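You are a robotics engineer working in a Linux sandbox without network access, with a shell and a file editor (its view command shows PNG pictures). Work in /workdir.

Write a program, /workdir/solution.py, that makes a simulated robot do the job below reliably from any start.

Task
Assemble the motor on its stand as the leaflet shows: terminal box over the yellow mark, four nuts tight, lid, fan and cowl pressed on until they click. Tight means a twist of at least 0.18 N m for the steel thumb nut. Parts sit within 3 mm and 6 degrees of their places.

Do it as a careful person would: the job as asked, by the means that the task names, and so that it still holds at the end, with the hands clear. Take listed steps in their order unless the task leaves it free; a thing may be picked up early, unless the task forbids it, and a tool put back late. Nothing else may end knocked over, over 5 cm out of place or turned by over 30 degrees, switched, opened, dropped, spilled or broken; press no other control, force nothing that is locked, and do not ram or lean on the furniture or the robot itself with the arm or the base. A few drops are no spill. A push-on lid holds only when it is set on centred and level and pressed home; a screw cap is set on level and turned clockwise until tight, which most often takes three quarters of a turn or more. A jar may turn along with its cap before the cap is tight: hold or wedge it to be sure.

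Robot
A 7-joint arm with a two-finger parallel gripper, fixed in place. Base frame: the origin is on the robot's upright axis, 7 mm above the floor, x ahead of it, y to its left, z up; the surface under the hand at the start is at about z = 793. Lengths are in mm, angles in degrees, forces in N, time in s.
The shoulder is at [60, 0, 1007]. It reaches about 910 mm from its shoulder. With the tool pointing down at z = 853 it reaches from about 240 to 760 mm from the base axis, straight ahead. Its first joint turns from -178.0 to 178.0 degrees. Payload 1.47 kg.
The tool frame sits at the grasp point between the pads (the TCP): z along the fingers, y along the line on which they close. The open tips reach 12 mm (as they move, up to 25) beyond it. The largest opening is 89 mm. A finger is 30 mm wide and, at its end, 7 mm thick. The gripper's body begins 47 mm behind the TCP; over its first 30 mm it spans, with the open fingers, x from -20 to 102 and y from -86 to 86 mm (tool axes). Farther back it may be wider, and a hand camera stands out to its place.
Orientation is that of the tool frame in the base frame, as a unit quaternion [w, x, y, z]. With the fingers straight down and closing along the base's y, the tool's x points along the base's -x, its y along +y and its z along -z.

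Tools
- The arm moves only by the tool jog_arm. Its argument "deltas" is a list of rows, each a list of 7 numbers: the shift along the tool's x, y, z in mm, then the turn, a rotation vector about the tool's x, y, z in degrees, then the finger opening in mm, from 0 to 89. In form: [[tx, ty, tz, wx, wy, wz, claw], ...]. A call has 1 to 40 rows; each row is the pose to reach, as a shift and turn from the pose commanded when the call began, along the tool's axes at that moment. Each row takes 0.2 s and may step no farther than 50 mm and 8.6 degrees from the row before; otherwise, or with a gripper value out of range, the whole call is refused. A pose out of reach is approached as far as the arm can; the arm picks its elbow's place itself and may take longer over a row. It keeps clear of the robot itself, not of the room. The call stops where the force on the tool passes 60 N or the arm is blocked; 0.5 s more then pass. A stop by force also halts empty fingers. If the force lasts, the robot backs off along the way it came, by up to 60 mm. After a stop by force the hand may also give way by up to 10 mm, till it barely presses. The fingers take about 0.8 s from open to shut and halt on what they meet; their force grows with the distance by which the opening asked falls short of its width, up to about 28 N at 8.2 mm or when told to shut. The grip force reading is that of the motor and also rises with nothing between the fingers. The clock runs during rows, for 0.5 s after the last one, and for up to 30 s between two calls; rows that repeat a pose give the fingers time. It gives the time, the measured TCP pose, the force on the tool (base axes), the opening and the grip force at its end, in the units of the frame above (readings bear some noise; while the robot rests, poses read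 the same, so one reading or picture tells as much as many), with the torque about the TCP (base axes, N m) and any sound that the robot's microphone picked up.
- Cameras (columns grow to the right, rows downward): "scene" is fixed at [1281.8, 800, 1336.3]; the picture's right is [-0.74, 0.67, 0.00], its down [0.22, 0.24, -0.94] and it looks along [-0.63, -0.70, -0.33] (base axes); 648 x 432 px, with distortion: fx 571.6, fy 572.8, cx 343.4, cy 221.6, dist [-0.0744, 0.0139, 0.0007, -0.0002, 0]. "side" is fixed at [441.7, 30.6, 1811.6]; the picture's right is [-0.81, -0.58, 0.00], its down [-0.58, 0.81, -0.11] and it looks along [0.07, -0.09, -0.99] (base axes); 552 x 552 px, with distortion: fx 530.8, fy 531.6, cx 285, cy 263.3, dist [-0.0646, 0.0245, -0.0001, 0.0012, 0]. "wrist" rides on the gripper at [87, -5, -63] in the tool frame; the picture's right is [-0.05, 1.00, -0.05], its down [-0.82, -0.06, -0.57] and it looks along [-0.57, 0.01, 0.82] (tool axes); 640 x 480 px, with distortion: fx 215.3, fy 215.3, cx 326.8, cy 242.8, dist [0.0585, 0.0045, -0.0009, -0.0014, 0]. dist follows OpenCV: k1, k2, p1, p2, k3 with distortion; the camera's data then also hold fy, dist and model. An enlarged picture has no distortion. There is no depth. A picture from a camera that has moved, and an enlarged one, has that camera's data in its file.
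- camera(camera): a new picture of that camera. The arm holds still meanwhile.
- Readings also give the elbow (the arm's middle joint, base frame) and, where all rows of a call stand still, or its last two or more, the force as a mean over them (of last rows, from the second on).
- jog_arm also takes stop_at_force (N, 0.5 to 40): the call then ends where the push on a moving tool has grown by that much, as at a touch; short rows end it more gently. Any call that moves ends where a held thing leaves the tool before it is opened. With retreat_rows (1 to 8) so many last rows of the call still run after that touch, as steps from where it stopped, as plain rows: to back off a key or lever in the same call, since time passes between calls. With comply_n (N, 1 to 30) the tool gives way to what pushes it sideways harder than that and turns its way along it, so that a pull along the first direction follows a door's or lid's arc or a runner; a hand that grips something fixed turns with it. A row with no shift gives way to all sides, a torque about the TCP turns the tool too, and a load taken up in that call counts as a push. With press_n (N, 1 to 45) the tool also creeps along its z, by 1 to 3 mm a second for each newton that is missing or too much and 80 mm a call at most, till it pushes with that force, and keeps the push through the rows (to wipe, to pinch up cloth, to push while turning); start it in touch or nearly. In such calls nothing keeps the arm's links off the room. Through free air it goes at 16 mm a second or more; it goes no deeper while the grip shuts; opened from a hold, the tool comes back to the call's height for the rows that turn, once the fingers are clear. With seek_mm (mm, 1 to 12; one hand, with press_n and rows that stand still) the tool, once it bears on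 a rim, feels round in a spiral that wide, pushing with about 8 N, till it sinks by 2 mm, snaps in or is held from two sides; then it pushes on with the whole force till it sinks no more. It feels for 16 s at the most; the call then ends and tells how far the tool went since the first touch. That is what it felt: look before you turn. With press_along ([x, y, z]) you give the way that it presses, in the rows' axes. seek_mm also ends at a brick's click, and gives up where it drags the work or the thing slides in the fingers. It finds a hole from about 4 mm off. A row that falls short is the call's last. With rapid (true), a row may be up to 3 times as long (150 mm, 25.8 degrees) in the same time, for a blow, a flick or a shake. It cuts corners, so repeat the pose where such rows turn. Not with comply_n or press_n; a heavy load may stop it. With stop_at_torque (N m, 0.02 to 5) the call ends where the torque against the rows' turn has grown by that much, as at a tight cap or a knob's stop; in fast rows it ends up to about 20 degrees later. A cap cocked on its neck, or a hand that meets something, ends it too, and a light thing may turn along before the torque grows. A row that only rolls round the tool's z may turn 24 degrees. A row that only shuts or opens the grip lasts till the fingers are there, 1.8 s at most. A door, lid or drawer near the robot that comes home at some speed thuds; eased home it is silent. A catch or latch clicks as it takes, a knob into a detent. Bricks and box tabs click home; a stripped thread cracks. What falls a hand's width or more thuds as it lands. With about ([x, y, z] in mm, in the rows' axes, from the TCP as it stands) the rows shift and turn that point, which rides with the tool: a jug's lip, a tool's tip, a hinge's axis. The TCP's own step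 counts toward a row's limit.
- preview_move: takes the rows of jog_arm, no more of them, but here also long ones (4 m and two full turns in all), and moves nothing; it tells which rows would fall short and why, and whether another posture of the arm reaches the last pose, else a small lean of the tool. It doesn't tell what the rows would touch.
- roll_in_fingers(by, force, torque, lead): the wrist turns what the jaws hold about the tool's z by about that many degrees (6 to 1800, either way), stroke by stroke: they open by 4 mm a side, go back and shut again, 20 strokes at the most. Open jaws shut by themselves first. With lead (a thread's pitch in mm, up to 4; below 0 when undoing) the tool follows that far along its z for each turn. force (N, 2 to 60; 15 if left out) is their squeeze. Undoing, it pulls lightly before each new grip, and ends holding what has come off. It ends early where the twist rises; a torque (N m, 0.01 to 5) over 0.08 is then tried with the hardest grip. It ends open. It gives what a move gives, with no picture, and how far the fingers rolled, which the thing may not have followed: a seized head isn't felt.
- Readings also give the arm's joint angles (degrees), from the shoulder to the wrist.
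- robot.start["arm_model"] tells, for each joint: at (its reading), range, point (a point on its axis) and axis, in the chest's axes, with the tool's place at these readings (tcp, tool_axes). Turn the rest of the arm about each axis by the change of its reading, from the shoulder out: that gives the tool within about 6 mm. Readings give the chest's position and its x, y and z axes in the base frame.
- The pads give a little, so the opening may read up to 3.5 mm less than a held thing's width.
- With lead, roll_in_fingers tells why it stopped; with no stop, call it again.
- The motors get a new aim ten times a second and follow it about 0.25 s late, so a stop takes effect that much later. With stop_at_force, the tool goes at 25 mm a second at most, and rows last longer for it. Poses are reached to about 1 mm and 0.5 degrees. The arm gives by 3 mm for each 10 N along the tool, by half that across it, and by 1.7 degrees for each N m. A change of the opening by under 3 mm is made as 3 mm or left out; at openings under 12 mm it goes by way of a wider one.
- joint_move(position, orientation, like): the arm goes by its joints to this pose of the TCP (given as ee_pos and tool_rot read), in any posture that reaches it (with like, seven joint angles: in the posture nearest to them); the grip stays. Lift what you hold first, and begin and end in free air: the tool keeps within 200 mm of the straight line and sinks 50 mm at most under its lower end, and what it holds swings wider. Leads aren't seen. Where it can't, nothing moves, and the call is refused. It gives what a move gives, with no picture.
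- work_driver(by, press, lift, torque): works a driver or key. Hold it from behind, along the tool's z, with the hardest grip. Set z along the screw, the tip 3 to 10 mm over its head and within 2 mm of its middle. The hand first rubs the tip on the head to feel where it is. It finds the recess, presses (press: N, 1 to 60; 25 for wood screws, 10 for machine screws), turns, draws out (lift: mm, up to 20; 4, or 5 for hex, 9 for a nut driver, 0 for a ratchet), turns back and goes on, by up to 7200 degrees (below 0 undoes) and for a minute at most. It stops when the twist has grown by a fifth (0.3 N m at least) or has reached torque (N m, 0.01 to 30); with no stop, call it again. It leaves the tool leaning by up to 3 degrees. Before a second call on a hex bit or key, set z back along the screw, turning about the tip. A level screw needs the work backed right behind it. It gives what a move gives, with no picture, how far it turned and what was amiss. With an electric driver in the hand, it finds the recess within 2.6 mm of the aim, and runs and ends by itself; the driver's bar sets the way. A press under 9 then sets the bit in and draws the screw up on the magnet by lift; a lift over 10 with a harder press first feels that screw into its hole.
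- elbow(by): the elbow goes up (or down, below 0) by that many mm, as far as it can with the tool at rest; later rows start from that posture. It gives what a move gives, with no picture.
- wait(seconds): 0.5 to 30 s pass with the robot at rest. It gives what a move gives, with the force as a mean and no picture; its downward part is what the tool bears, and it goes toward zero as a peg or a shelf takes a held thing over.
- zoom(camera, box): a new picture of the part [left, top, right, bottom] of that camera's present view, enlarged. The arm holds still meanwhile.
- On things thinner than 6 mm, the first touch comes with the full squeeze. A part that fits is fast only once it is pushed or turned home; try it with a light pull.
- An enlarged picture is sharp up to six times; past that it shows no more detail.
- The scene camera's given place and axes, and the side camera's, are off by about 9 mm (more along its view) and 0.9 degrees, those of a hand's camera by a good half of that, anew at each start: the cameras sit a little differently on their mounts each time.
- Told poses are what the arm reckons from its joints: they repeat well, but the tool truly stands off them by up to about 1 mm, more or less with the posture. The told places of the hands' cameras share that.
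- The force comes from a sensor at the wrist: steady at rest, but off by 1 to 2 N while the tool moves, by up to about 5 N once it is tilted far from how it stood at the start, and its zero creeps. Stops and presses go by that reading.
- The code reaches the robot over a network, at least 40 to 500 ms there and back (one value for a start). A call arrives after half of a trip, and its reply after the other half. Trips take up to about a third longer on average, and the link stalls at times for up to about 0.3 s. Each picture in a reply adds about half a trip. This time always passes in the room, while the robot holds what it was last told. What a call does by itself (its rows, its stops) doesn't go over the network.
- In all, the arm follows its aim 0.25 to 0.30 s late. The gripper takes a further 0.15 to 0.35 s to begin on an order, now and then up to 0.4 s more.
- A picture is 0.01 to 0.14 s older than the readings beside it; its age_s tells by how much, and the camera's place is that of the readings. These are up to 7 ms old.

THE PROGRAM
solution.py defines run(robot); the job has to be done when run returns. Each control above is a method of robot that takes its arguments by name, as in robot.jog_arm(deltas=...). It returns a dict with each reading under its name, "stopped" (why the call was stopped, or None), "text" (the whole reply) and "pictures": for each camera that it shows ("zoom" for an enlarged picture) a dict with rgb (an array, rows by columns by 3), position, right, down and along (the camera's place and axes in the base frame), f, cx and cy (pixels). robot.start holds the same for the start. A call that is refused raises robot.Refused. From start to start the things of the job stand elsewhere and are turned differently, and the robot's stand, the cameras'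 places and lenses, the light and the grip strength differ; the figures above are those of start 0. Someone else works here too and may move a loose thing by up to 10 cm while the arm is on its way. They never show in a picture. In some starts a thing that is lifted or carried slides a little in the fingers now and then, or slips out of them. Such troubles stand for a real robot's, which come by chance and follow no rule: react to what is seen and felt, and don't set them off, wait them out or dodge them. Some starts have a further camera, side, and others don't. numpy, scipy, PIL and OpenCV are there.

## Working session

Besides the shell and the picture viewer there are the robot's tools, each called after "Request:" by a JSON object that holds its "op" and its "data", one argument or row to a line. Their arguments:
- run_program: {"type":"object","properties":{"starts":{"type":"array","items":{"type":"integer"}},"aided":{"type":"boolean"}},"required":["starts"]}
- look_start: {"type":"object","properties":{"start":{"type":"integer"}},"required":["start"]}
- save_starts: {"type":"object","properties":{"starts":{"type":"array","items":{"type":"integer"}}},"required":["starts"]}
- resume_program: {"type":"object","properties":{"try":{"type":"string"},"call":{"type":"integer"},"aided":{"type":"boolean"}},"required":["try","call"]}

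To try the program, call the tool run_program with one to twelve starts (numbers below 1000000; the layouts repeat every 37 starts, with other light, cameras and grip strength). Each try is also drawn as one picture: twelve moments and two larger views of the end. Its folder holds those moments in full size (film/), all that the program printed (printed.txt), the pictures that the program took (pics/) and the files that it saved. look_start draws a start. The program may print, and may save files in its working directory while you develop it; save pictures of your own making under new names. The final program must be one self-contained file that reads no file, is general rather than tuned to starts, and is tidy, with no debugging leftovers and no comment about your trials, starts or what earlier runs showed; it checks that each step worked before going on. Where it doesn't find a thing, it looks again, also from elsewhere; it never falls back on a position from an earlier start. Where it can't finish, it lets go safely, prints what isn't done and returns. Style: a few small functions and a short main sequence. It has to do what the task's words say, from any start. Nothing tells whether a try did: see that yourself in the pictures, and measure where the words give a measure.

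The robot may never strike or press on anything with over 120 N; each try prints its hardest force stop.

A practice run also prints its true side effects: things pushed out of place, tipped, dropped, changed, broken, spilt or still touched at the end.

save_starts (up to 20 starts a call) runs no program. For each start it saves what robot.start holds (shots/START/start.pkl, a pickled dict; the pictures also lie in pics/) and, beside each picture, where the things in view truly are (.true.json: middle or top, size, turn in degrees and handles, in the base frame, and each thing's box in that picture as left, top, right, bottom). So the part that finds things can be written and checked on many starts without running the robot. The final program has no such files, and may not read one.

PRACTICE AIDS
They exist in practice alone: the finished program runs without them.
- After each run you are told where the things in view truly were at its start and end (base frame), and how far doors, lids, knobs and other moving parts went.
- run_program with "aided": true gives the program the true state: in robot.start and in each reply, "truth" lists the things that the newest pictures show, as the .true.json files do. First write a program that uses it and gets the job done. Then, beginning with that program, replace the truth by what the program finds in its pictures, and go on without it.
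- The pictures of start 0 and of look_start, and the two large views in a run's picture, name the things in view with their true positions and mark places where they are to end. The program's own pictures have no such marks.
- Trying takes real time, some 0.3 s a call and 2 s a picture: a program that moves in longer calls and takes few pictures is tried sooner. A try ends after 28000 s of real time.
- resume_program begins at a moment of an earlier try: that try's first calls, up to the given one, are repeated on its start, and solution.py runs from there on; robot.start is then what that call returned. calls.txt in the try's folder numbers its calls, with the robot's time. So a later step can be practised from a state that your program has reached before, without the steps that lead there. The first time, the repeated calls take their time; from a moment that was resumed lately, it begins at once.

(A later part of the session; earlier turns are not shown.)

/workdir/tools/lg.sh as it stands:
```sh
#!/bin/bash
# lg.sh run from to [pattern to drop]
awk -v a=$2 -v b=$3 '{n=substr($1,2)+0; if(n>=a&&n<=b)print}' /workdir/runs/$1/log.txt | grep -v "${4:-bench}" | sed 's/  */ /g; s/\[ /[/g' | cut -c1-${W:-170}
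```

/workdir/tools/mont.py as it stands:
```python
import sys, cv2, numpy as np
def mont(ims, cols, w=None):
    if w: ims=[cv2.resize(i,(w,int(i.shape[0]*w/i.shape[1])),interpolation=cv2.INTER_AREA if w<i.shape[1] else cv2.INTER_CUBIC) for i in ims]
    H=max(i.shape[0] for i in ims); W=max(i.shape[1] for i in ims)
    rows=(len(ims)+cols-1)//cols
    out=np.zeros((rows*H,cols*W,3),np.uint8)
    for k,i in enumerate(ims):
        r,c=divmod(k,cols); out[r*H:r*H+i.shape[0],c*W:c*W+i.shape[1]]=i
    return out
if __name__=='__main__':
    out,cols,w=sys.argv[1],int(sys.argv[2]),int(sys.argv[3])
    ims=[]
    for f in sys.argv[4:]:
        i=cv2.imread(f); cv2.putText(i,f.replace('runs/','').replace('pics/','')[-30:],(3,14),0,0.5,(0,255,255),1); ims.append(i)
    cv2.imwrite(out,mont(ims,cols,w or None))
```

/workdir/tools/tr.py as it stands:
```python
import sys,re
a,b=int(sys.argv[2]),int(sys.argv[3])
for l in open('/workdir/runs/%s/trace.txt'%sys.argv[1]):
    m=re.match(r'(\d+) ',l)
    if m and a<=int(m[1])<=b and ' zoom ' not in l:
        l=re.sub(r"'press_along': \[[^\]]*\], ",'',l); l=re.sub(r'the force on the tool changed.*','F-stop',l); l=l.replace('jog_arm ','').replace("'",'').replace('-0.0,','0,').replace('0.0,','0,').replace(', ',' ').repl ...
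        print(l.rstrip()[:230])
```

Request:
{"op": "run_program", "data": {
  "starts": [1,5,7,10,12,17]
}}

```text
start 1: the program ran to its end; ended at 712 s after 283 calls; force stops 0; side effects: mo lid is still touched; picture: runs/037_start1/film.png
truly, at the start (base frame, mm): ball bearing middle [148.0, 557.0, 814.0], turned 162.0 degrees; ball bearing middle [366.0, 655.0, 814.0], turned 170.0 degrees; stator middle [18.0, 518.0, 849.0], turned -151.0 degrees; rotor middle [305.0, 595.0, 827.0], turned 102.0 degrees; end shield middle [378.0, 331.0, 819.0], turned -106.0 degrees; terminal board middle [22.0, 625.0, 820.0], turned 120.0 degrees; steel thumb nut middle [152.0, 418.0, 817.0], turned -91.0 degrees; steel thumb nut middle [153.0, 481.0, 817.0], turned 64.0 degrees; steel thumb nut middle [375.0, 489.0, 817.0], turned 17.0 degrees; steel thumb nut middle [268.0, 379.0, 817.0], turned -157.0 degrees; terminal box lid middle [149.0, 294.0, 822.0], turned 160.0 degrees; cooling fan middle [-103.0, 474.0, 821.0], turned -95.0 degrees; fan cowl middle [483.0, 511.0, 829.0], turned 80.0 degrees; dusting brush middle [16.0, 713.0, 817.0], turned -152.0 degrees; motor stand middle [267.0, 489.0, 881.0], turned -3.0 degrees; lid middle [63.0, 850.0, 1019.0], turned -10.0 degrees
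truly, at the end (base frame, mm): ball bearing middle [267.0, 489.0, 865.0], turned 167.0 degrees; ball bearing middle [366.0, 655.0, 814.0], turned 170.0 degrees; stator middle [266.0, 472.0, 897.0], turned -3.0 degrees; rotor middle [305.0, 595.0, 827.0], turned 102.0 degrees; end shield middle [378.0, 331.0, 819.0], turned -106.0 degrees; terminal board middle [263.0, 437.0, 914.0], turned 177.0 degrees; steel thumb nut middle [152.0, 418.0, 817.0], turned -91.0 degrees; steel thumb nut middle [184.0, 499.0, 817.0], turned -10.0 degrees; steel thumb nut middle [375.0, 489.0, 817.0], turned 17.0 degrees; steel thumb nut middle [268.0, 379.0, 817.0], turned -157.0 degrees; terminal box lid middle [263.0, 433.0, 957.0], turned -4.0 degrees; cooling fan middle [-103.0, 474.0, 821.0], turned -95.0 degrees; fan cowl middle [483.0, 511.0, 829.0], turned 80.0 degrees; motor stand middle [267.0, 489.0, 881.0], turned -3.0 degrees; leaflet middle [356.0, 768.0, 942.0], turned -7.0 degrees; dusting brush middle [16.0, 713.0, 817.0], turned -152.0 degrees
TROUBLE step 3 call 60: a part slipped out of the fingers <install put_on insert line_up go follow send>
TROUBLE step 3 call 78: a part slipped out of the fingers <install put_on insert line_up go follow send>
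TROUBLE step 5 call 136: the terminal box lid has slipped <install put_on insert line_up check_load>
TROUBLE step 5 call 157: the terminal box lid has slipped <install put_on insert line_up check_load>
TROUBLE step 5 call 178: the terminal box lid has slipped <install put_on insert line_up check_load>
TROUBLE step 5 call 199: the terminal box lid has slipped <install put_on insert line_up check_load>
TROUBLE step 5 call 220: the terminal box lid has slipped <install put_on insert line_up check_load>
TROUBLE step 5 call 241: the terminal box lid has slipped <install put_on insert line_up check_load>
TROUBLE step 5 call 262: the terminal box lid has slipped <install put_on insert line_up check_load>
TROUBLE step 5 call 283: the terminal box lid has slipped <install put_on insert line_up check_load>
steps 5 sim 712 real 991

start 5: the program ran to its end; ended at 1629 s after 824 calls; force stops 0; side effects: mo nut3 is still touched; picture: runs/037_start5/film.png
truly, at the start (base frame, mm): ball bearing middle [645.0, 211.0, 807.0], turned -170.0 degrees; ball bearing middle [295.0, 240.0, 807.0], turned 95.0 degrees; stator middle [287.0, 446.0, 842.0], turned 127.0 degrees; rotor middle [467.0, 457.0, 821.0], turned -146.0 degrees; end shield middle [528.0, 24.0, 812.0], turned -76.0 degrees; terminal board middle [371.0, 386.0, 813.0], turned 83.0 degrees; steel thumb nut middle [299.0, 188.0, 810.0], turned -11.0 degrees; steel thumb nut middle [295.0, 326.0, 810.0], turned 73.0 degrees; steel thumb nut middle [524.0, 353.0, 810.0], turned -162.0 degrees; steel thumb nut middle [447.0, 110.0, 810.0], turned 166.0 degrees; terminal box lid middle [244.0, 209.0, 815.0], turned -117.0 degrees; cooling fan middle [438.0, -53.0, 814.0], turned 137.0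 degrees; fan cowl middle [686.0, 119.0, 822.0], turned 18.0 degrees; motor stand middle [438.0, 267.0, 874.0], turned -71.0 degrees; lid middle [620.0, 627.0, 1012.0], turned -53.0 degrees; dusting brush middle [374.0, 655.0, 811.0], turned -136.0 degrees
truly, at the end (base frame, mm): ball bearing middle [438.0, 267.0, 858.0], turned -147.0 degrees; ball bearing middle [438.0, 267.0, 923.0], turned 108.0 degrees; stator middle [423.0, 262.0, 890.0], turned -71.0 degrees; rotor middle [438.0, 267.0, 893.0], turned -173.0 degrees; end shield middle [439.0, 267.0, 933.0], turned -71.0 degrees; terminal board middle [389.0, 251.0, 907.0], turned 110.0 degrees; steel thumb nut middle [485.0, 244.0, 944.0], turned 50.0 degrees; steel thumb nut middle [391.0, 290.0, 944.0], turned -127.0 degrees; steel thumb nut middle [461.0, 314.0, 944.0], turned -51.0 degrees; steel thumb nut middle [416.0, 220.0, 944.0], turned 111.0 degrees; terminal box lid middle [388.0, 250.0, 909.0], turned -71.0 degrees; cooling fan middle [438.0, -53.0, 814.0], turned 137.0 degrees; fan cowl middle [686.0, 119.0, 822.0], turned 18.0 degrees; motor stand middle [438.0, 267.0, 874.0], turned -71.0 degrees; leaflet middle [740.0, 384.0, 935.0], turned -58.0 degrees
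TROUBLE step 6 call 131: the rotor has been moved <install put_on fetch stand_rotor_up put_on fetch pick_up take reach_for>
TROUBLE step 6 call 138: the rotor has been moved <install put_on fetch stand_rotor_up put_on fetch pick_up take reach_for>
TROUBLE step 6 call 174: a part slipped out of the fingers <install put_on insert line_up go follow send>
TROUBLE step 10 call 314: a part slipped out of the fingers <run_nut_on insert line_up go follow send>
TROUBLE step 12 call 439: the nut is not between the fingers <run_nut_on screw take_hold>
TROUBLE step 13 call 698: the nut is not between the fingers <tighten_nuts <genexpr> tighten take_hold>
TROUBLE step 13 call 729: the nut is not between the fingers <tighten_nuts tighten take_hold>
TROUBLE step 13 call 760: the nut is not between the fingers <tighten_nuts tighten take_hold>
TROUBLE step 13 call 791: the nut is not between the fingers <tighten_nuts tighten take_hold>
TROUBLE step 13 call 824: the nut is not between the fingers <tighten_nuts tighten take_hold>
steps 13 sim 1629 real 2840

start 7: the program ran to its end; ended at 892 s after 345 calls; force stops 0; side effects: none; picture: runs/037_start7/film.png
truly, at the start (base frame, mm): ball bearing middle [473.0, 442.0, 808.0], turned -91.0 degrees; ball bearing middle [410.0, 371.0, 808.0], turned -29.0 degrees; stator middle [658.0, 504.0, 844.0], turned -47.0 degrees; rotor middle [418.0, 89.0, 822.0], turned -12.0 degrees; end shield middle [549.0, 159.0, 813.0], turned 79.0 degrees; terminal board middle [438.0, 287.0, 814.0], turned -6.0 degrees; steel thumb nut middle [731.0, 179.0, 812.0], turned -100.0 degrees; steel thumb nut middle [499.0, 594.0, 812.0], turned -166.0 degrees; steel thumb nut middle [440.0, 222.0, 812.0], turned 47.0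 degrees; steel thumb nut middle [762.0, 299.0, 812.0], turned 170.0 degrees; terminal box lid middle [510.0, 516.0, 817.0], turned 176.0 degrees; cooling fan middle [356.0, 113.0, 816.0], turned 61.0 degrees; fan cowl middle [667.0, 50.0, 823.0], turned -89.0 degrees
truly, at the end (base frame, mm): ball bearing middle [618.0, 333.0, 859.0], turned -76.0 degrees; ball bearing middle [410.0, 371.0, 808.0], turned -29.0 degrees; stator middle [603.0, 341.0, 892.0], turned -118.0 degrees; rotor middle [418.0, 89.0, 822.0], turned -12.0 degrees; end shield middle [549.0, 159.0, 813.0], turned 79.0 degrees; terminal board middle [571.0, 358.0, 908.0], turned -117.0 degrees; steel thumb nut middle [731.0, 179.0, 812.0], turned -100.0 degrees; steel thumb nut middle [499.0, 594.0, 812.0], turned -166.0 degrees; steel thumb nut middle [440.0, 221.0, 812.0], turned 47.0 degrees; steel thumb nut middle [762.0, 299.0, 812.0], turned 170.0 degrees; terminal box lid middle [499.0, 465.0, 817.0], turned 136.0 degrees; cooling fan middle [356.0, 113.0, 816.0], turned 61.0 degrees; fan cowl middle [667.0, 50.0, 823.0], turned -89.0 degrees; motor stand middle [618.0, 333.0, 876.0], turned -117.0 degrees
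TROUBLE step 2 call 40: the fingers missed the ball bearing <install put_on fetch pick_up take>
TROUBLE step 5 call 130: the terminal box lid has slipped <install put_on insert line_up check_load>
TROUBLE step 5 call 149: the terminal box lid has slipped <install put_on insert line_up check_load>
TROUBLE step 5 call 168: the terminal box lid has slipped <install put_on insert line_up check_load>
TROUBLE step 5 call 187: the terminal box lid has slipped <install put_on insert line_up check_load>
TROUBLE step 5 call 205: a part slipped out of the fingers <install put_on insert line_up go follow send>
TROUBLE step 5 call 252: a part slipped out of the fingers <install put_on fetch move_aside set_down go follow send>
TROUBLE step 5 call 293: the terminal box lid has been moved <install put_on fetch move_aside pick_up take reach_for>
TROUBLE step 5 call 338: the terminal box lid has slipped <install put_on insert line_up check_load>
Stopped because the terminal box lid has slipped. Not done: terminal box lid, rotor, ball bearing, end shield, thumb nut, thumb nut, thumb nut, thumb nut, tightening the nuts, cooling fan, fan cowl
steps 5 sim 892 real 1136

start 10: the program ran to its end; ended at 1715 s after 737 calls; force stops 0; side effects: none; picture: runs/037_start10/film.png
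truly, at the start (base frame, mm): ball bearing middle [196.0, 360.0, 800.0], turned 15.0 degrees; ball bearing middle [124.0, 371.0, 800.0], turned -89.0 degrees; stator middle [111.0, 558.0, 836.0], turned -23.0 degrees; rotor middle [356.0, 580.0, 815.0], turned -141.0 degrees; end shield middle [476.0, 412.0, 805.0], turned 180.0 degrees; terminal board middle [33.0, 487.0, 807.0], turned 56.0 degrees; steel thumb nut middle [316.0, 336.0, 804.0], turned -175.0 degrees; steel thumb nut middle [524.0, 322.0, 804.0], turned 126.0 degrees; steel thumb nut middle [482.0, 295.0, 804.0], turned -33.0 degrees; steel thumb nut middle [520.0, 237.0, 804.0], turned -108.0 degrees; terminal box lid middle [425.0, 274.0, 809.0], turned 20.0 degrees; cooling fan middle [166.0, 452.0, 808.0], turned -74.0 degrees; fan cowl middle [561.0, 520.0, 816.0], turned 0.0 degrees; motor stand middle [308.0, 487.0, 868.0], turned -20.0 degrees
truly, at the end (base frame, mm): ball bearing middle [308.0, 487.0, 851.0], turned 5.0 degrees; ball bearing middle [308.0, 487.0, 916.0], turned -86.0 degrees; stator middle [302.0, 471.0, 884.0], turned -20.0 degrees; rotor middle [308.0, 487.0, 887.0], turned 177.0 degrees; end shield middle [308.0, 487.0, 926.0], turned -111.0 degrees; terminal board middle [290.0, 438.0, 901.0], turned -19.0 degrees; steel thumb nut middle [260.0, 465.0, 938.0], turned -16.0 degrees; steel thumb nut middle [329.0, 439.0, 938.0], turned -64.0 degrees; steel thumb nut middle [286.0, 534.0, 938.0], turned 141.0 degrees; steel thumb nut middle [355.0, 508.0, 938.0], turned 51.0 degrees; terminal box lid middle [290.0, 437.0, 903.0], turned -20.0 degrees; cooling fan middle [308.0, 487.0, 952.0], turned -111.0 degrees; fan cowl middle [308.0, 487.0, 950.0], turned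 24.0 degrees; motor stand middle [308.0, 486.0, 868.0], turned -21.0 degrees; leaflet middle [417.0, 743.0, 929.0], turned -10.0 degrees
TROUBLE step 5 call 109: the terminal box lid has slipped <install put_on insert line_up check_load>
TROUBLE step 5 call 128: the terminal box lid has slipped <install put_on insert line_up check_load>
TROUBLE step 5 call 147: the terminal box lid has slipped <install put_on insert line_up check_load>
TROUBLE step 5 call 166: the terminal box lid has slipped <install put_on insert line_up check_load>
steps 16 sim 1715 real 2835

start 12: the program ran to its end; ended at 1672 s after 738 calls; force stops 0; side effects: mo nut3 is still touched; picture: runs/037_start12/film.png
truly, at the start (base frame, mm): ball bearing middle [87.0, 512.0, 798.0], turned -35.0 degrees; ball bearing middle [310.0, 622.0, 798.0], turned 146.0 degrees; stator middle [272.0, 557.0, 834.0], turned 30.0 degrees; rotor middle [449.0, 478.0, 812.0], turned 73.0 degrees; end shield middle [385.0, 228.0, 803.0], turned 111.0 degrees; terminal board middle [187.0, 395.0, 805.0], turned -98.0 degrees; steel thumb nut middle [405.0, 148.0, 802.0], turned 82.0 degrees; steel thumb nut middle [483.0, 246.0, 802.0], turned -25.0 degrees; steel thumb nut middle [195.0, 518.0, 802.0], turned -147.0 degrees; steel thumb nut middle [52.0, 596.0, 802.0], turned 37.0 degrees; terminal box lid middle [319.0, 162.0, 807.0], turned -168.0 degrees; cooling fan middle [130.0, 407.0, 806.0], turned 2.0 degrees; fan cowl middle [246.0, 327.0, 814.0], turned 59.0 degrees; motor stand middle [343.0, 426.0, 866.0], turned -53.0 degrees
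truly, at the end (base frame, mm): ball bearing middle [343.0, 426.0, 849.0], turned -84.0 degrees; ball bearing middle [343.0, 426.0, 914.0], turned -179.0 degrees; stator middle [330.0, 417.0, 882.0], turned -56.0 degrees; rotor middle [343.0, 426.0, 885.0], turned -105.0 degrees; end shield middle [344.0, 426.0, 924.0], turned 126.0 degrees; terminal board middle [300.0, 397.0, 899.0], turned 123.0 degrees; steel thumb nut middle [292.0, 434.0, 936.0], turned -79.0 degrees; steel thumb nut middle [395.0, 419.0, 936.0], turned -172.0 degrees; steel thumb nut middle [351.0, 478.0, 936.0], turned -32.0 degrees; steel thumb nut middle [336.0, 375.0, 937.0], turned 79.0 degrees; terminal box lid middle [299.0, 397.0, 901.0], turned -56.0 degrees; cooling fan middle [130.0, 407.0, 806.0], turned 2.0 degrees; fan cowl middle [246.0, 327.0, 814.0], turned 59.0 degrees; motor stand middle [343.0, 426.0, 866.0], turned -53.0 degrees; leaflet middle [629.0, 582.0, 927.0], turned -54.0 degrees
TROUBLE step 6 call 153: the rotor has slipped <install put_on fetch stand_rotor_up put_on insert line_up check_load>
TROUBLE step 6 call 172: the rotor has slipped <install put_on fetch stand_rotor_up put_on insert line_up check_load>
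TROUBLE step 6 call 226: the rotor has slipped <install put_on fetch stand_rotor_up put_on insert line_up check_load>
TROUBLE step 9 call 322: a part slipped out of the fingers <run_nut_on insert line_up go follow send>
TROUBLE step 12 call 477: the fingers missed the thumb nut <run_nut_on fetch pick_up take>
TROUBLE step 13 call 609: the nut is not between the fingers <tighten_nuts tighten take_hold>
TROUBLE step 13 call 644: the nut is not between the fingers <tighten_nuts tighten take_hold>
TROUBLE step 13 call 675: the nut is not between the fingers <tighten_nuts tighten take_hold>
TROUBLE step 13 call 707: the nut is not between the fingers <tighten_nuts tighten take_hold>
TROUBLE step 13 call 738: the nut is not between the fingers <tighten_nuts tighten take_hold>
steps 13 sim 1671 real 2769

start 17: the program ran to its end; ended at 1622 s after 715 calls; force stops 0; side effects: none; picture: runs/037_start17/film.png
truly, at the start (base frame, mm): ball bearing middle [351.0, 498.0, 796.0], turned 39.0 degrees; ball bearing middle [636.0, 323.0, 796.0], turned 24.0 degrees; stator middle [624.0, 525.0, 831.0], turned -141.0 degrees; rotor middle [466.0, 280.0, 809.0], turned 89.0 degrees; end shield middle [486.0, 129.0, 801.0], turned -156.0 degrees; terminal board middle [493.0, 487.0, 802.0], turned 98.0 degrees; steel thumb nut middle [339.0, 543.0, 799.0], turned 61.0 degrees; steel thumb nut middle [299.0, 232.0, 799.0], turned 85.0 degrees; steel thumb nut middle [342.0, 262.0, 799.0], turned -169.0 degrees; steel thumb nut middle [324.0, 417.0, 799.0], turned -106.0 degrees; terminal box lid middle [436.0, 612.0, 804.0], turned -37.0 degrees; cooling fan middle [648.0, 157.0, 803.0], turned -58.0 degrees; fan cowl middle [341.0, 180.0, 811.0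], turned 104.0 degrees
truly, at the end (base frame, mm): ball bearing middle [461.0, 367.0, 912.0], turned -19.0 degrees; ball bearing middle [460.0, 367.0, 847.0], turned -8.0 degrees; stator middle [444.0, 367.0, 879.0], turned -87.0 degrees; rotor middle [460.0, 367.0, 882.0], turned -162.0 degrees; end shield middle [461.0, 368.0, 922.0], turned -178.0 degrees; terminal board middle [408.0, 365.0, 896.0], turned 93.0 degrees; steel thumb nut middle [496.0, 405.0, 933.0], turned 180.0 degrees; steel thumb nut middle [425.0, 330.0, 933.0], turned 162.0 degrees; steel thumb nut middle [422.0, 403.0, 933.0], turned 7.0 degrees; steel thumb nut middle [498.0, 332.0, 933.0], turned 4.0 degrees; terminal box lid middle [408.0, 365.0, 898.0], turned -87.0 degrees; cooling fan middle [460.0, 367.0, 947.0], turned -14.0 degrees; fan cowl middle [461.0, 368.0, 945.0], turned 95.0 degrees; motor stand middle [460.0, 367.0, 863.0], turned -88.0 degrees; leaflet middle [839.0, 378.0, 924.0], turned -84.0 degrees
TROUBLE step 5 call 98: a part slipped out of the fingers <install put_on insert line_up go follow send>
TROUBLE step 6 call 181: a part slipped out of the fingers <install put_on fetch stand_rotor_up put_on insert line_up go follow send>
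TROUBLE step 14 call 636: the fingers missed the cooling fan <install put_on fetch pick_up take>
TROUBLE step 15 call 679: the fan cowl has slipped <install put_on insert line_up check_load>
steps 16 sim 1622 real 2757
```

```bash
cd /workdir && tools/lg.sh 037_start1 122 158; echo; tools/lg.sh 037_start5 425 445; echo ; tools/lg.sh 037_start5 685 700; python3 tools/tr.py 037_start5 692 698;  python3 tools/tr.py 037_start5 432 440; python3 tools/tr.py 037_start12 604 609
```

```text
[124] fit029 terminal board [263.29 436.36 903.31] yaw 176.9 tilt 0.8 score 1.09 see
[124] sits? terminal board [-0.27 0.6 0.62] tilt 0.8 yaw 0.0 score 1.09
[124] STEP 5 install ['terminal box lid'] sim 290 real 510
[126] sits? terminal box lid [-106.43 -146.56 -94.01] tilt 0.0 yaw 162.4 score 0.83
[126] PLAN seat on stator terminal box lid w 40.3 tilt 0 cost 2.8 r314 att [-0. 0. -4.] bend 40 -> r475 att [0. 0. -158.] bend 58 tip 0
[128] fit030 terminal box lid [149.17 293.59 809.17] yaw 160.0 tilt 0.0 score 0.83 see
[132] fit031 terminal box lid [149.25 293.69 809.17] yaw 160.3 tilt 0.0 score 0.45 take
[132] fit032 terminal box lid [149.26 293.71 809.33] yaw 160.3 tilt 0.4 score 0.45 take
[132] took terminal box lid opening 40.0 off [-0.37 0.05 0.28 0.32 -0.06 0.05]
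[136] fit033 terminal box lid [263.47 435.16 943.51] yaw -3.3 tilt 0.3 score 0.37 check_load
[136] slid 0.62 [-0.19 0.3 0.31 -0.44 -0.05 -0.34] opening 40.0
[136] TROUBLE step 5 call 136: the terminal box lid has slipped <install put_on insert line_up check_load> 
[143] STEP 5 install ['terminal box lid'] sim 340 real 556
[147] hunches 9:1.00 2:0.99 1:0.97 176:0.64 91:0.63 170:0.56 82:0.51 82:0.50 82:0.47
[147] fit034 terminal box lid [98.24 477.89 808.77] yaw 175.2 tilt 1.3 score 0.98 inspect
[147] sits? terminal box lid [-167.36 32.98 -94.41] tilt 1.3 yaw 178.3 score 0.98
[147] PLAN seat on stator terminal box lid w 40.3 tilt 0 cost 3.2 r485 att [1. -0. -0.] bend 43 -> r475 att [0. 0. -158.] bend 58 tip 0
[149] fit035 terminal box lid [98.5 477.2 808.72] yaw 175.3 tilt 1.3 score 1.23 see
[153] fit036 terminal box lid [98.7 476.35 808.72] yaw 174.8 tilt 1.3 score 0.81 take
[153] fit037 terminal box lid [98.67 476.71 809.15] yaw 174.0 tilt 1.2 score 0.82 take
[153] took terminal box lid opening 40.0 off [-0.97 0.13 0.18 -0.05 -0.12 0.49]
[157] fit038 terminal box lid [263.75 434.99 943.66] yaw -3.8 tilt 0.5 score 0.44 check_load
[157] slid 0.40 [-0.02 -0.29 -0.24 -0.11 0.02 0.31] opening 40.0
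[157] TROUBLE step 5 call 157: the terminal box lid has slipped <install put_on insert line_up check_load> 

[425] fit090 stand [438.02 267.08 802.36] yaw -70.8 tilt 0.0 score 1.05 see
[425] base moved [-0.03 -0.33 0. 0. -0. 0.03]
[427] gap -0.1 [-0.7 0. 0.3] [-0.44 0.38]
[439] TROUBLE step 12 call 439: the nut is not between the fingers <run_nut_on screw take_hold> 
[441] STEP 12 run_nut_on ['thumb nut'] sim 995 real 1693
[441] STEP 13 tighten_nuts [] sim 995 real 1693
[444] fit091 thumb nut [485.33 244.55 937.34] yaw 106.2 tilt 0.0 score 1.12 see

[687] fit101 thumb nut [461.39 314.51 937.32] yaw 132.2 tilt 0.0 score 0.91 see
[691] twists 6 [0.27] [-1.2 -0.4 0.3]
[695] fit102 thumb nut [416.67 221.55 937.37] yaw -130.8 tilt 0.0 score 0.70 see
[698] TROUBLE step 13 call 698: the nut is not between the fingers <tighten_nuts <genexpr> tighten take_hold> 
[700] STEP 13 tighten_nuts [] sim 1378 real 2556
692 {n: 3 d: [0 0 0 0 0 0 31.6]} -> 1362.4 [461.1 314.5 970.5] F [-0.96 -0.38 0.27] [0.05 -0.15 0.01] o 31.5 0.1 [22 8 17 107 -3 65 -11] {}
693 {n: 5 d: [0 0 -55.0 0 0 0 31.6]} -> 1364.0 [461.6 314.5 1025.7] F [-0.8 -0.5 0.3] [0.07 -0.1 0.01] o 31.5 0.0 [22 6 17 100 -2 74 -12] {}
694 {n: 7 d: [-101.4 23.4 7.0 0.1 0 -13.0 31.7]} -> 1366.1 [415.7 220.7 1018.5] F [-1.02 -0.61 0.16] [0.05 -0.12 0.01] o 31.5 0.0 [18 -12 13 121 3 70 -35] {}
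696 {n: 2 d: [1.0 0.1 -0.1 0 -0.1 0 31.7]} -> 1367.4 [417.1 221.8 1018.5] F [-1.1 -0.2 0.2] [0.02 -0.13 0.02] o 31.5 0.0 [18 -12 13 120 3 70 -34] {}
697 {force: 7 n: 24 d: [-0.2 -0.1 47.9 0 -0.1 0 31.7]} -> 1372.8 [416.5 221.7 970.2] F [-0.7 -0.4 0.4] [0.06 -0.09 0.02] o 31.5 0.0 [18 -10 13 126 2 63 -34] {}
698 {n: 3 d: [0 0 0 0 0 0 0.0]} -> 1374.8 [416.5 221.9 973.2] F [-1.92 -0.48 3.42] [0.05 -0.11 0.01] o 14.1 27.8 [18 -10 13 126 2 63 -34] {}
432 {n: 2 d: [0 0 0 0 0 0 0.0]} -> 974.6 [415.5 219.4 974.6] F [-1.06 -2.55 0.39] [0 -0.09 0.01] o 23.6 28.2 [9 -11 22 127 4 63 132] {}
433 {n: 3 d: [0 0 0 0 0 0 31.6]} -> 976.2 [415.3 220.4 974.6] F [-0.89 -1.11 0.15] [0.04 -0.1 0.0] o 31.5 0.0 [9 -11 22 127 4 63 132] {}
434 {n: 13 d: [0 0 0 0 0 -296.0 31.6]} -> 979.4 [415.7 220 975.0] F [-0.7 -0.6 -0.2] [0.08 -0.09 0.0] o 31.5 0.1 [32 -10 0 126 0 64 -161] {}
435 {n: 3 d: [0 0 0 0 0 0 0.0]} -> 981.0 [415.5 220.4 975.1] F [-0.61 0.1 0.16] [0.04 -0.06 0.01] o 23.6 27.8 [32 -10 0 126 0 64 -161] {}
436 {torque: 0.1 n: 14 d: [0 0 0.8 0 0 304.0 0.0]} -> 984.9 [415.8 220.2 974.5] F [-1.9 -0.5 2.7] [0.03 -0.1 0.02] o 23.6 28.1 [6 -11 24 126 5 64 140] {}
437 {n: 3 d: [0 0 0 0 0 0 31.6]} -> 986.5 [415.3 221.0 973.7] F [-0.85 -0.43 0.76] [0.08 -0.09 0.0] o 31.5 0.0 [6 -11 24 126 5 64 140] {}
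438 {n: 14 d: [0 0 0 0 0 -304.0 31.6]} -> 990.0 [415.0 220.2 974.1] F [-0.7 -0.7 -0.3] [0.1 -0.07 0.0] o 31.5 0.2 [31 -10 1 127 0 63 -161] {}
439 {n: 3 d: [0 0 0 0 0 0 0.0]} -> 991.6 [415.4 220.3 978.0] F [-1.14 -1.37 3.69] [0.01 -0.11 0.0] o 14.1 27.9 [31 -10 1 126 0 64 -161] {}
440 {n: 3 d: [0 0 0 0 0 0 22.1]} -> 993.6 [415.4 220.3 978.0] F [-0.7 -0.52 0.08] [0.02 -0.08 0.0] o 22.0 0.0 [31 -10 1 126 0 64 -161] {}
604 {n: 5 d: [0 0 -55.0 0 0 0 31.5]} -> 1386.3 [351.3 477.9 1016.8] F [0.2 -0.5 1.3] [0.09 0.02 0.0] o 31.7 0.0 [44 17 18 88 -6 76 -131] {}
605 {n: 22 d: [37.5 -97.7 6.4 0.1 0.1 117.9 31.7]} -> 1391.6 [336.7 374.0 1010.7] F [0.08 -0.5 0.9] [0.08 -0.01 -0.01] o 31.9 0.0 [42 -2 11 112 0 70 -22] {}
607 {n: 2 d: [0.9 -0.8 0 0 0 0 31.7]} -> 1393.2 [336.0 375.7 1010.6] F [0.1 -0.3 0.9] [0.07 0.01 0.0] o 31.9 0.0 [42 -2 12 112 0 70 -22] {}
608 {force: 7 n: 25 d: [-0.1 0 48.0 0 0 0 31.7]} -> 1398.9 [335.7 375.4 961.9] F [0 -0.3 1.1] [0.07 0 0.0] o 31.7 0.0 [42 0 12 118 0 62 -21] {}
609 {n: 3 d: [0 0 0 0 0 0 0.0]} -> 1400.8 [336.1 375.8 965.3] F [-0.43 -0.77 3.99] [0.04 -0.02 0.0] o 14.1 28.1 [42 -1 12 118 0 62 -21] {}
```

```bash
cd /workdir && tools/lg.sh 037_start5 312 330 zzz; tools/lg.sh 037_start5 405 424 zzz; rm -f tmp/a.jpg; python3 tools/mont.py tmp/a.jpg 3 520 runs/037_start5/fit/102_* runs/037_start5/fit/086_* runs/037_start5/fit/101_* runs/037_start1/fit/031_* runs/037_start1/fit/033_* runs/037_start1/fit/036_*
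```

```text
[312] fit073 thumb nut [447.2 109.48 802.29] yaw -6.9 tilt 0.0 score 0.97 take
[312] fit074 thumb nut [446.51 109.21 801.67] yaw -6.9 tilt 0.2 score 1.02 take
[312] took thumb nut opening 23.6 off [0.85 0.28 -0.21 -0.02 0.11 0.03]
[314] ! jog_arm {'stopped in row 9': 'the held thing left the tool; the commanded pose is now the measured one'}
[314] TROUBLE step 10 call 314: a part slipped out of the fingers <run_nut_on insert line_up go follow send> 0, -150.0]
[315] STEP 10 run_nut_on ['thumb nut'] sim 712 real 1121
[317] bench leaflet 1.13 cowl 1.09 fan 1.02 holder 1.05 nut 1.06 nut 1.07 nut 0.95 missing []
[319] bench leaflet 1.13 cowl 1.09 fan 1.02 holder 1.05 nut 1.06 nut 0.95 nut 0.95 missing []
[323] hunches 3:1.01 3:0.98 2:0.95 178:0.67 179:0.65 45:0.52 46:0.52 97:0.34 83:0.29
[323] fit075 thumb nut [295.91 325.96 802.36] yaw -0.0 tilt 3.6 score 0.99 inspect
[323] sits? thumb nut [-65.31 -78.63 -140. ] tilt 3.6 yaw 0.0 score 0.99
[323] PLAN seat on stand thumb nut w 23.7 tilt 0 cost 0.7 r400 att [-2. -3. -24.] bend 34 -> r440 att [-0. 0. -7.] bend 63 tip 0
[325] fit076 thumb nut [295.66 326.06 802.36] yaw 0.0 tilt 3.6 score 0.94 see
[329] fit077 thumb nut [295.75 325.85 802.36] yaw 0.0 tilt 3.6 score 0.97 take
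[329] fit078 thumb nut [294.62 325.19 801.69] yaw 0.0 tilt 1.0 score 0.97 take
[329] took thumb nut opening 23.2 off [0.22 0.6 0.3 0.24 0.35 0.2 ]
[410] run down True -3.7999999999999545 [-1.1 2.2 1.4] [0.27 -0.1 0.02]
[412] STEP 12 run_nut_on ['thumb nut'] sim 930 real 1576
[414] bench leaflet 1.13 cowl 1.09 fan 1.10 holder 1.05 nut 0.93 missing []
[414] sits? thumb nut [66.61 -24.18 -139.99] tilt 0.0 yaw 0.0 score 0.93
[414] PLAN seat on stand thumb nut w 23.7 tilt 0 cost 1.2 r384 att [-0. 0. -75.] bend 38 -> r418 att [-0. -0. 32.] bend 63 tip 0
[416] fit086 thumb nut [414.64 148.12 802.36] yaw -6.9 tilt 0.0 score 0.72 see
[420] fit087 thumb nut [414.58 148.12 802.36] yaw -6.9 tilt 0.0 score 0.55 take
[420] fit088 thumb nut [414.8 147.83 802.67] yaw -6.9 tilt 0.0 score 0.55 take
[420] took thumb nut opening 23.6 off [-0.08 0.22 0.01 0.05 0.1 0.07]
[424] fit089 thumb nut [416.33 220.29 964.5 ] yaw -130.9 tilt 0.6 score 0.63 check_load
[424] slid 0.53 [-0.56 0.48 0.13 0.36 0.34 -0. ] opening 23.6
```

View /workdir/tmp/a.jpg

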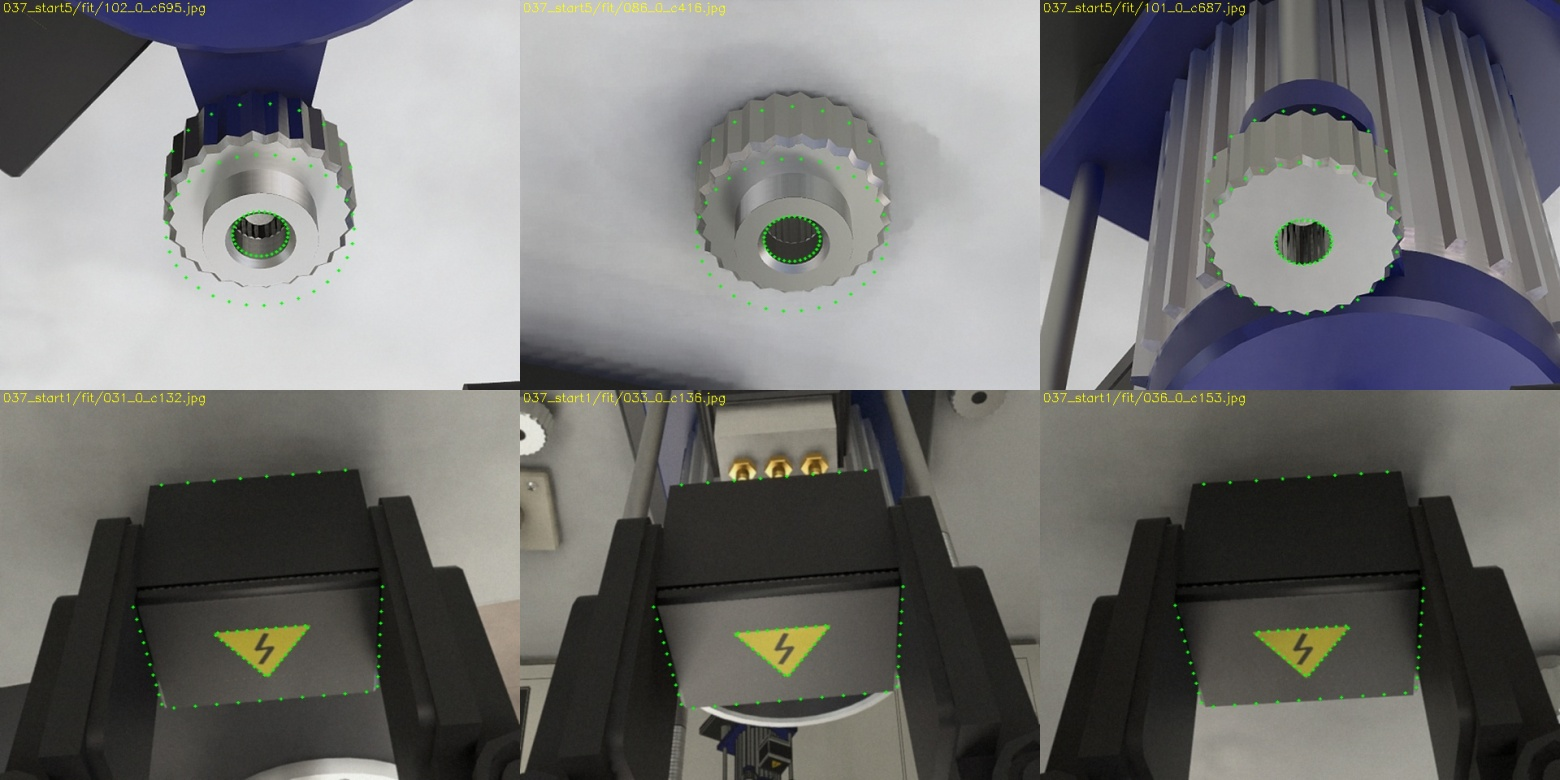

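```bash
cd /workdir && grep -h -B3 "has slipped\|has been moved\|fingers missed" runs/037_start{5,7,12,17}/log.txt | grep -v "box lid\|^--" | sed 's/  */ /g; s/\[ /[/g' | cut -c1-150; cat tools/scores.py; python3 tools/scores.py '037_*'
```

```text
[129] sits? rotor [40.36 251.41 13.1 ] tilt 90.1 yaw 0.0 score 1.16
[129] PLAN seat on rotor holder rotor w 37 tilt 45 cost 12.6 r614 att [-44. 12. -105.] bend 89 -> r560 att [-37. 25. 56.] bend 104 tip 0
[131] fit031 rotor [501.15 399.11 821.08] yaw -56.9 tilt 90.1 score 0.40 see
[131] TROUBLE step 6 call 131: the rotor has been moved <install put_on fetch stand_rotor_up put_on fetch pick_up take reach_for> 
[136] sits? rotor [63.29 253.77 14.02] tilt 90.5 yaw 0.0 score 1.06
[136] PLAN seat on rotor holder rotor w 37 tilt 45 cost 12.6 r637 att [-44. 11. -104.] bend 93 -> r560 att [-37. 25. 56.] bend 104 tip 0
[138] fit033 rotor [525.14 414.21 821.99] yaw -59.3 tilt 90.5 score 0.32 see
[138] TROUBLE step 6 call 138: the rotor has been moved <install put_on fetch stand_rotor_up put_on fetch pick_up take reach_for> 
[35] sits? ball bearing [-30.57 -178.38 -51.01] tilt 0.0 yaw 0.0 score 1.08
[35] PLAN seat on stand ball bearing w 30 tilt 0 cost 1.0 r605 att [-0. -0. -5.] bend 53 -> r650 att [-0. -0. 32.] bend 66 tip 0
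[37] fit003 ball bearing [472.38 442.33 803.53] yaw 12.3 tilt 0.0 score 1.12 see
[40] TROUBLE step 2 call 40: the fingers missed the ball bearing <install put_on fetch pick_up take> 
[130] slid 0.53 [-0.15 0.35 0.29 0.09 -0.03 0.28] opening 40.0
[149] slid 0.47 [-0.22 -0.72 0.14 0.02 -0.04 -0.08] opening 40.0
[168] slid 0.45 [0.18 0.17 0.31 0. 0.04 -0.16] opening 40.0
[187] slid 0.84 [0.48 -1.1 -0.06 -1.44 0.05 0.93] opening 40.0
[338] slid 4.01 [0.27 1.51 -5.97 0.39 0.06 -1.52] opening 40.0
[150] took rotor opening 37.2 off [0.17 -0.41 -0.5 0.45 0.09 0.7 ]
[153] fit034 rotor [491.93 367.72 857.07] yaw 95.1 tilt 2.8 score 0.75 check_load
[153] slid 4.10 [-1.77 0.72 0.37 0.54 3.21 -0.39] opening 37.2
[153] TROUBLE step 6 call 153: the rotor has slipped <install put_on fetch stand_rotor_up put_on insert line_up check_load> 
[169] took rotor opening 36.3 off [-0.32 -0.32 0.21 -0.2 -0.09 -0.11]
[172] fit039 rotor [483.72 373.53 857.1 ] yaw 139.1 tilt 4.7 score 0.90 check_load
[172] slid 4.23 [8.01 1.56 0.27 1.22 -3.16 -0.56] opening 36.3
[172] TROUBLE step 6 call 172: the rotor has slipped <install put_on fetch stand_rotor_up put_on insert line_up check_load> 
[224] gap 3.7 [0.1 2.7 -3.7] [0.2 1.45]
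[226] fit046 rotor [492.36 371.95 854.77] yaw -83.1 tilt 3.9 score 0.88 check_load
[226] slid 6.20 [-2.85 1.89 0.38 1.63 4.66 1.28] opening 36.3
[226] TROUBLE step 6 call 226: the rotor has slipped <install put_on fetch stand_rotor_up put_on insert line_up check_load> 
[472] sits? thumb nut [-323.03 -58.07 -140.01] tilt 0.0 yaw 0.0 score 0.87
[472] PLAN seat on stand thumb nut w 23.7 tilt 0 cost 0.0 r600 att [-0. -0. 2.] bend 52 -> r465 att [-0. -0. 28.] bend 63 tip 0
[474] fit089 thumb nut [94.94 599.9 794.08] yaw 13.7 tilt 0.0 score 0.77 see
[477] TROUBLE step 12 call 477: the fingers missed the thumb nut <run_nut_on fetch pick_up take> 
[631] sits? cooling fan [182.26 -215.78 -144.55] tilt 0.0 yaw 0.0 score 1.07
[631] PLAN seat on end shield cooling fan w 18 tilt 0 cost 0.3 r609 att [-0. -0. 2.] bend 53 -> r543 att [-0. -0. 19.] bend 67 tip 0
[633] fit100 cooling fan [648.23 156.51 790.8 ] yaw -12.9 tilt 0.0 score 0.98 see
[636] TROUBLE step 14 call 636: the fingers missed the cooling fan <install put_on fetch pick_up take> 
[676] took fan cowl opening 70.8 off [-0.16 0.03 0.9 0.03 -0.11 0.03]
[679] fit113 fan cowl [461.1 367.42 961.76] yaw -28.1 tilt 0.4 score 0.97 check_load
[679] slid 9.03 [0.04 -0.09 -9.84 -0.21 0.28 0. ] opening 70.8
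[679] TROUBLE step 15 call 679: the fan cowl has slipped <install put_on insert line_up check_load> 
import sys,re,glob,collections,numpy as np
D=collections.defaultdict(list)
for f in sum((glob.glob('/workdir/runs/%s/log.txt'%a) for a in sys.argv[1:]),[]):
    first=True
    for l in open(f):
        m=re.match(r'\[\d+\] fit\d+ (.*?) \[.*score ([-\d.]+) (\w+)',l)
        if m: D[m[1].split()[-1],m[3]].append(float(m[2]))
        if ' bench ' in l and first:
            first=False
            for n,v in re.findall(r'(\w+) (0\.\d+)',l): D[n,'survey'].append(float(v))
for n in sorted({k[0] for k in D}):
    print('%-8s'%n,' | '.join('%s %d:%s'%(k[1][:5],len(v),'/'.join('%d'%(100*x) for x in np.percentile(v,[0,10,50]))) for k,v in sorted(D.items()) if k[0]==n))
bearing  check 10:99/99/104 | inspe 1:112/112/112 | see 29:105/108/112 | surve 2:95/95/96 | take 20:101/102/104
board    check 6:80/81/93 | see 12:94/97/99 | surve 2:96/96/97 | take 12:69/73/81
cowl     check 3:95/95/97 | inspe 1:114/114/114 | see 9:104/104/112 | take 6:101/101/103
fan      check 2:86/86/86 | inspe 1:105/105/105 | see 9:94/97/123 | take 4:79/82/91
holder   see 4:0/3/22 | surve 2:96/96/97
lid      check 22:31/33/40 | inspe 25:14/53/97 | see 39:23/81/122 | surve 2:90/90/94 | take 52:19/51/82
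nut      check 16:53/84/111 | inspe 3:68/73/97 | see 91:69/74/91 | surve 7:87/89/96 | take 36:52/72/99
rotor    check 11:75/78/99 | inspe 17:30/88/106 | see 25:32/65/102 | surve 3:87/87/90 | take 24:37/79/112
shield   check 4:81/85/95 | see 12:11/12/81 | surve 3:90/90/91 | take 8:79/79/89
stand    get_b 6:104/105/112 | see 36:44/61/93 | spot_ 6:97/98/103
stator   check 6:100/101/104 | inspe 9:98/98/105 | see 26:81/93/100 | surve 3:97/97/99 | take 18:80/98/105
```

```bash
cd /workdir && tools/lg.sh 037_start7 205 340 "bench\|STEP\|take$" ; rm -f tmp/a.jpg; python3 tools/mont.py tmp/a.jpg 4 400 runs/037_start5/fit/03[0-3]_* runs/037_start12/fit/034_* runs/037_start12/fit/046_*
```

```text
[205] ! jog_arm {'stopped in row 14': 'the held thing left the tool; the commanded pose is now the measured one'}
[205] TROUBLE step 5 call 205: a part slipped out of the fingers <install put_on insert line_up go follow send> 
[215] hunches 2:0.62 2:0.60 93:0.52 93:0.52 177:0.50 179:0.44 87:0.42 88:0.37 86:0.34
[215] fit051 terminal box lid [457.49 249.69 803.62] yaw 162.8 tilt 2.2 score 0.62 inspect
[219] hunches 5:0.27 6:0.25 3:0.20 1:0.16 4:0.16 4:0.15 3:0.14
[219] fit052 terminal box lid [571.01 354.15 889.59] yaw -116.4 tilt 5.7 score 0.14 inspect
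[244] hunches 178:0.68 0:0.61 1:0.59 2:0.58 93:0.54 177:0.52 84:0.42 88:0.37 88:0.36
[244] fit053 terminal box lid [458.45 249.65 828.51] yaw 162.7 tilt 177.8 score 0.68 inspect
[244] sits? terminal box lid [148.47 -49.35 -68.6 ] tilt 177.8 yaw -79.9 score 0.68
[244] PLAN seat on stator terminal box lid none
[244] PLAN aside terminal box lid w 40.3 tilt -148 cost 107.1 r478 att [-19. 26. 40.] bend 81 -> r639 att [-65. 2. -92.] bend 93 tip 83
[246] fit054 terminal box lid [458. 248.03 828.52] yaw 162.9 tilt 177.8 score 1.00 see
[250] took terminal box lid opening 40.0 off [-0.86 -0.3 0.41 0.38 -0.06 0.86]
[252] ! jog_arm {'stopped in row 20': 'the held thing left the tool; the commanded pose is now the measured one'}
[252] TROUBLE step 5 call 252: a part slipped out of the fingers <install put_on fetch move_aside set_down go follow send> 0]
[259] hunches 89:0.94 90:0.73 90:0.73 92:0.55 92:0.47 3:0.37 2:0.37 179:0.34 173:0.33
[259] fit057 terminal box lid [480.91 340.24 819.15] yaw 81.1 tilt 89.4 score 0.93 inspect
[259] sits? terminal box lid [57.7 -71.09 -77.97] tilt 89.4 yaw -161.5 score 0.93
[259] PLAN seat on stator terminal box lid none
[259] PLAN aside terminal box lid w 40.3 tilt 84 cost 64.2 r543 att [4. 4. 132.] bend 54 -> r488 att [-16. 29. 29.] bend 86 tip 51
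[261] fit058 terminal box lid [483.51 340.63 819.16] yaw 80.8 tilt 89.4 score 0.74 see
[265] took terminal box lid opening 40.0 off [-0.48 0.48 -0.14 0.01 0.01 0.67]
[274] hunches 89:0.76 90:0.64 91:0.56 91:0.56 179:0.55 2:0.43 2:0.42 176:0.41 49:0.34
[274] fit061 terminal box lid [418.67 280.35 818.81] yaw 159.0 tilt 88.5 score 0.76 inspect
[274] PLAN seat on stator terminal box lid none
[274] PLAN aside terminal box lid w 40.3 tilt 30 cost 23.2 r482 att [-28. 51. -151.] bend 121 -> r481 att [-15. 26. 29.] bend 81 tip 0
[277] fit062 terminal box lid [418.72 280.61 818.77] yaw 159.2 tilt 88.5 score 0.71 see
[281] took terminal box lid opening 40.0 off [0.28 -0.09 0.21 0.06 0.31 -0.01]
[291] hunches 179:0.68 1:0.67 1:0.67 1:0.67 77:0.46 172:0.45 77:0.44 84:0.36 86:0.35
[291] fit065 terminal box lid [426.44 297.99 826.78] yaw 158.8 tilt 177.5 score 0.67 inspect
[291] PLAN seat on stator terminal box lid none
[291] PLAN aside terminal box lid w 32.3 tilt 116 cost 97.9 r465 att [-57. -29. -60.] bend 66 -> r488 att [-16. 29. 29.] bend 86 tip 83
[293] fit066 terminal box lid [419.27 291.41 826.77] yaw 157.8 tilt 177.5 score 0.23 see
[293] TROUBLE step 5 call 293: the terminal box lid has been moved <install put_on fetch move_aside pick_up take reach_for> 
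[298] hunches 179:0.73 0:0.66 0:0.66 83:0.46 176:0.44 78:0.38 83:0.34 84:0.29 175:0.11
[298] fit067 terminal box lid [429.53 325.25 825.39] yaw -35.6 tilt 177.5 score 0.48 inspect
[304] hunches 5:0.29 6:0.23 1:0.18 2:0.17 9:0.16 4:0.15 4:0.06
[304] fit068 terminal box lid [570.31 358.76 897.38] yaw -117.4 tilt 4.8 score 0.28 inspect
[329] hunches 2:0.65 2:0.64 2:0.64 90:0.62 89:0.51 89:0.50 89:0.50 172:0.33 172:0.32
[329] fit069 terminal box lid [429.57 325.85 803.6 ] yaw 144.1 tilt 1.5 score 0.65 inspect
[329] sits? terminal box lid [94.1 -110.05 -93.51] tilt 1.5 yaw -98.5 score 0.65
[329] PLAN seat on stator terminal box lid w 40.3 tilt 0 cost 4.2 r497 att [-1. -1. 12.] bend 42 -> r621 att [0. -0. 117.] bend 68 tip 0
[331] fit070 terminal box lid [428.77 325.62 803.62] yaw 144.2 tilt 1.5 score 0.69 see
[335] took terminal box lid opening 40.0 off [0.34 -0.65 0.03 0.12 0.05 -0.8 ]
[338] fit073 terminal box lid [571.85 357.65 930.78] yaw -119.4 tilt 0.7 score 0.39 check_load
[338] slid 4.01 [0.27 1.51 -5.97 0.39 0.06 -1.52] opening 40.0
[338] TROUBLE step 5 call 338: the terminal box lid has slipped <install put_on insert line_up check_load> 
```

View /workdir/tmp/a.jpg

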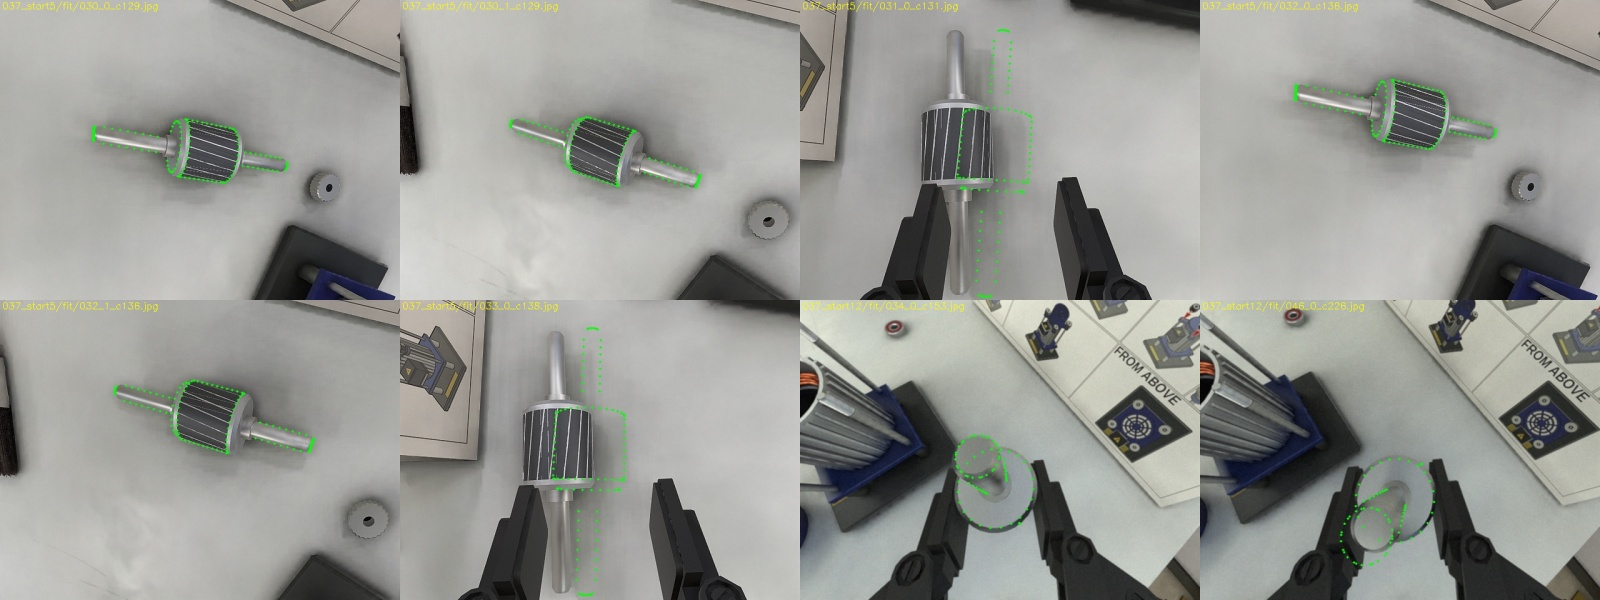

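```bash
cd /workdir && rm -f tmp/a.jpg; python3 tools/mont.py tmp/a.jpg 4 400 runs/037_start7/fit/05[3478]_* runs/037_start7/fit/06[1259]_*1_c* runs/037_start7/fit/06[159]_1* runs/037_start7/fit/06[26]_0* runs/037_start7/fit/070*
```

```text
(no output)
```

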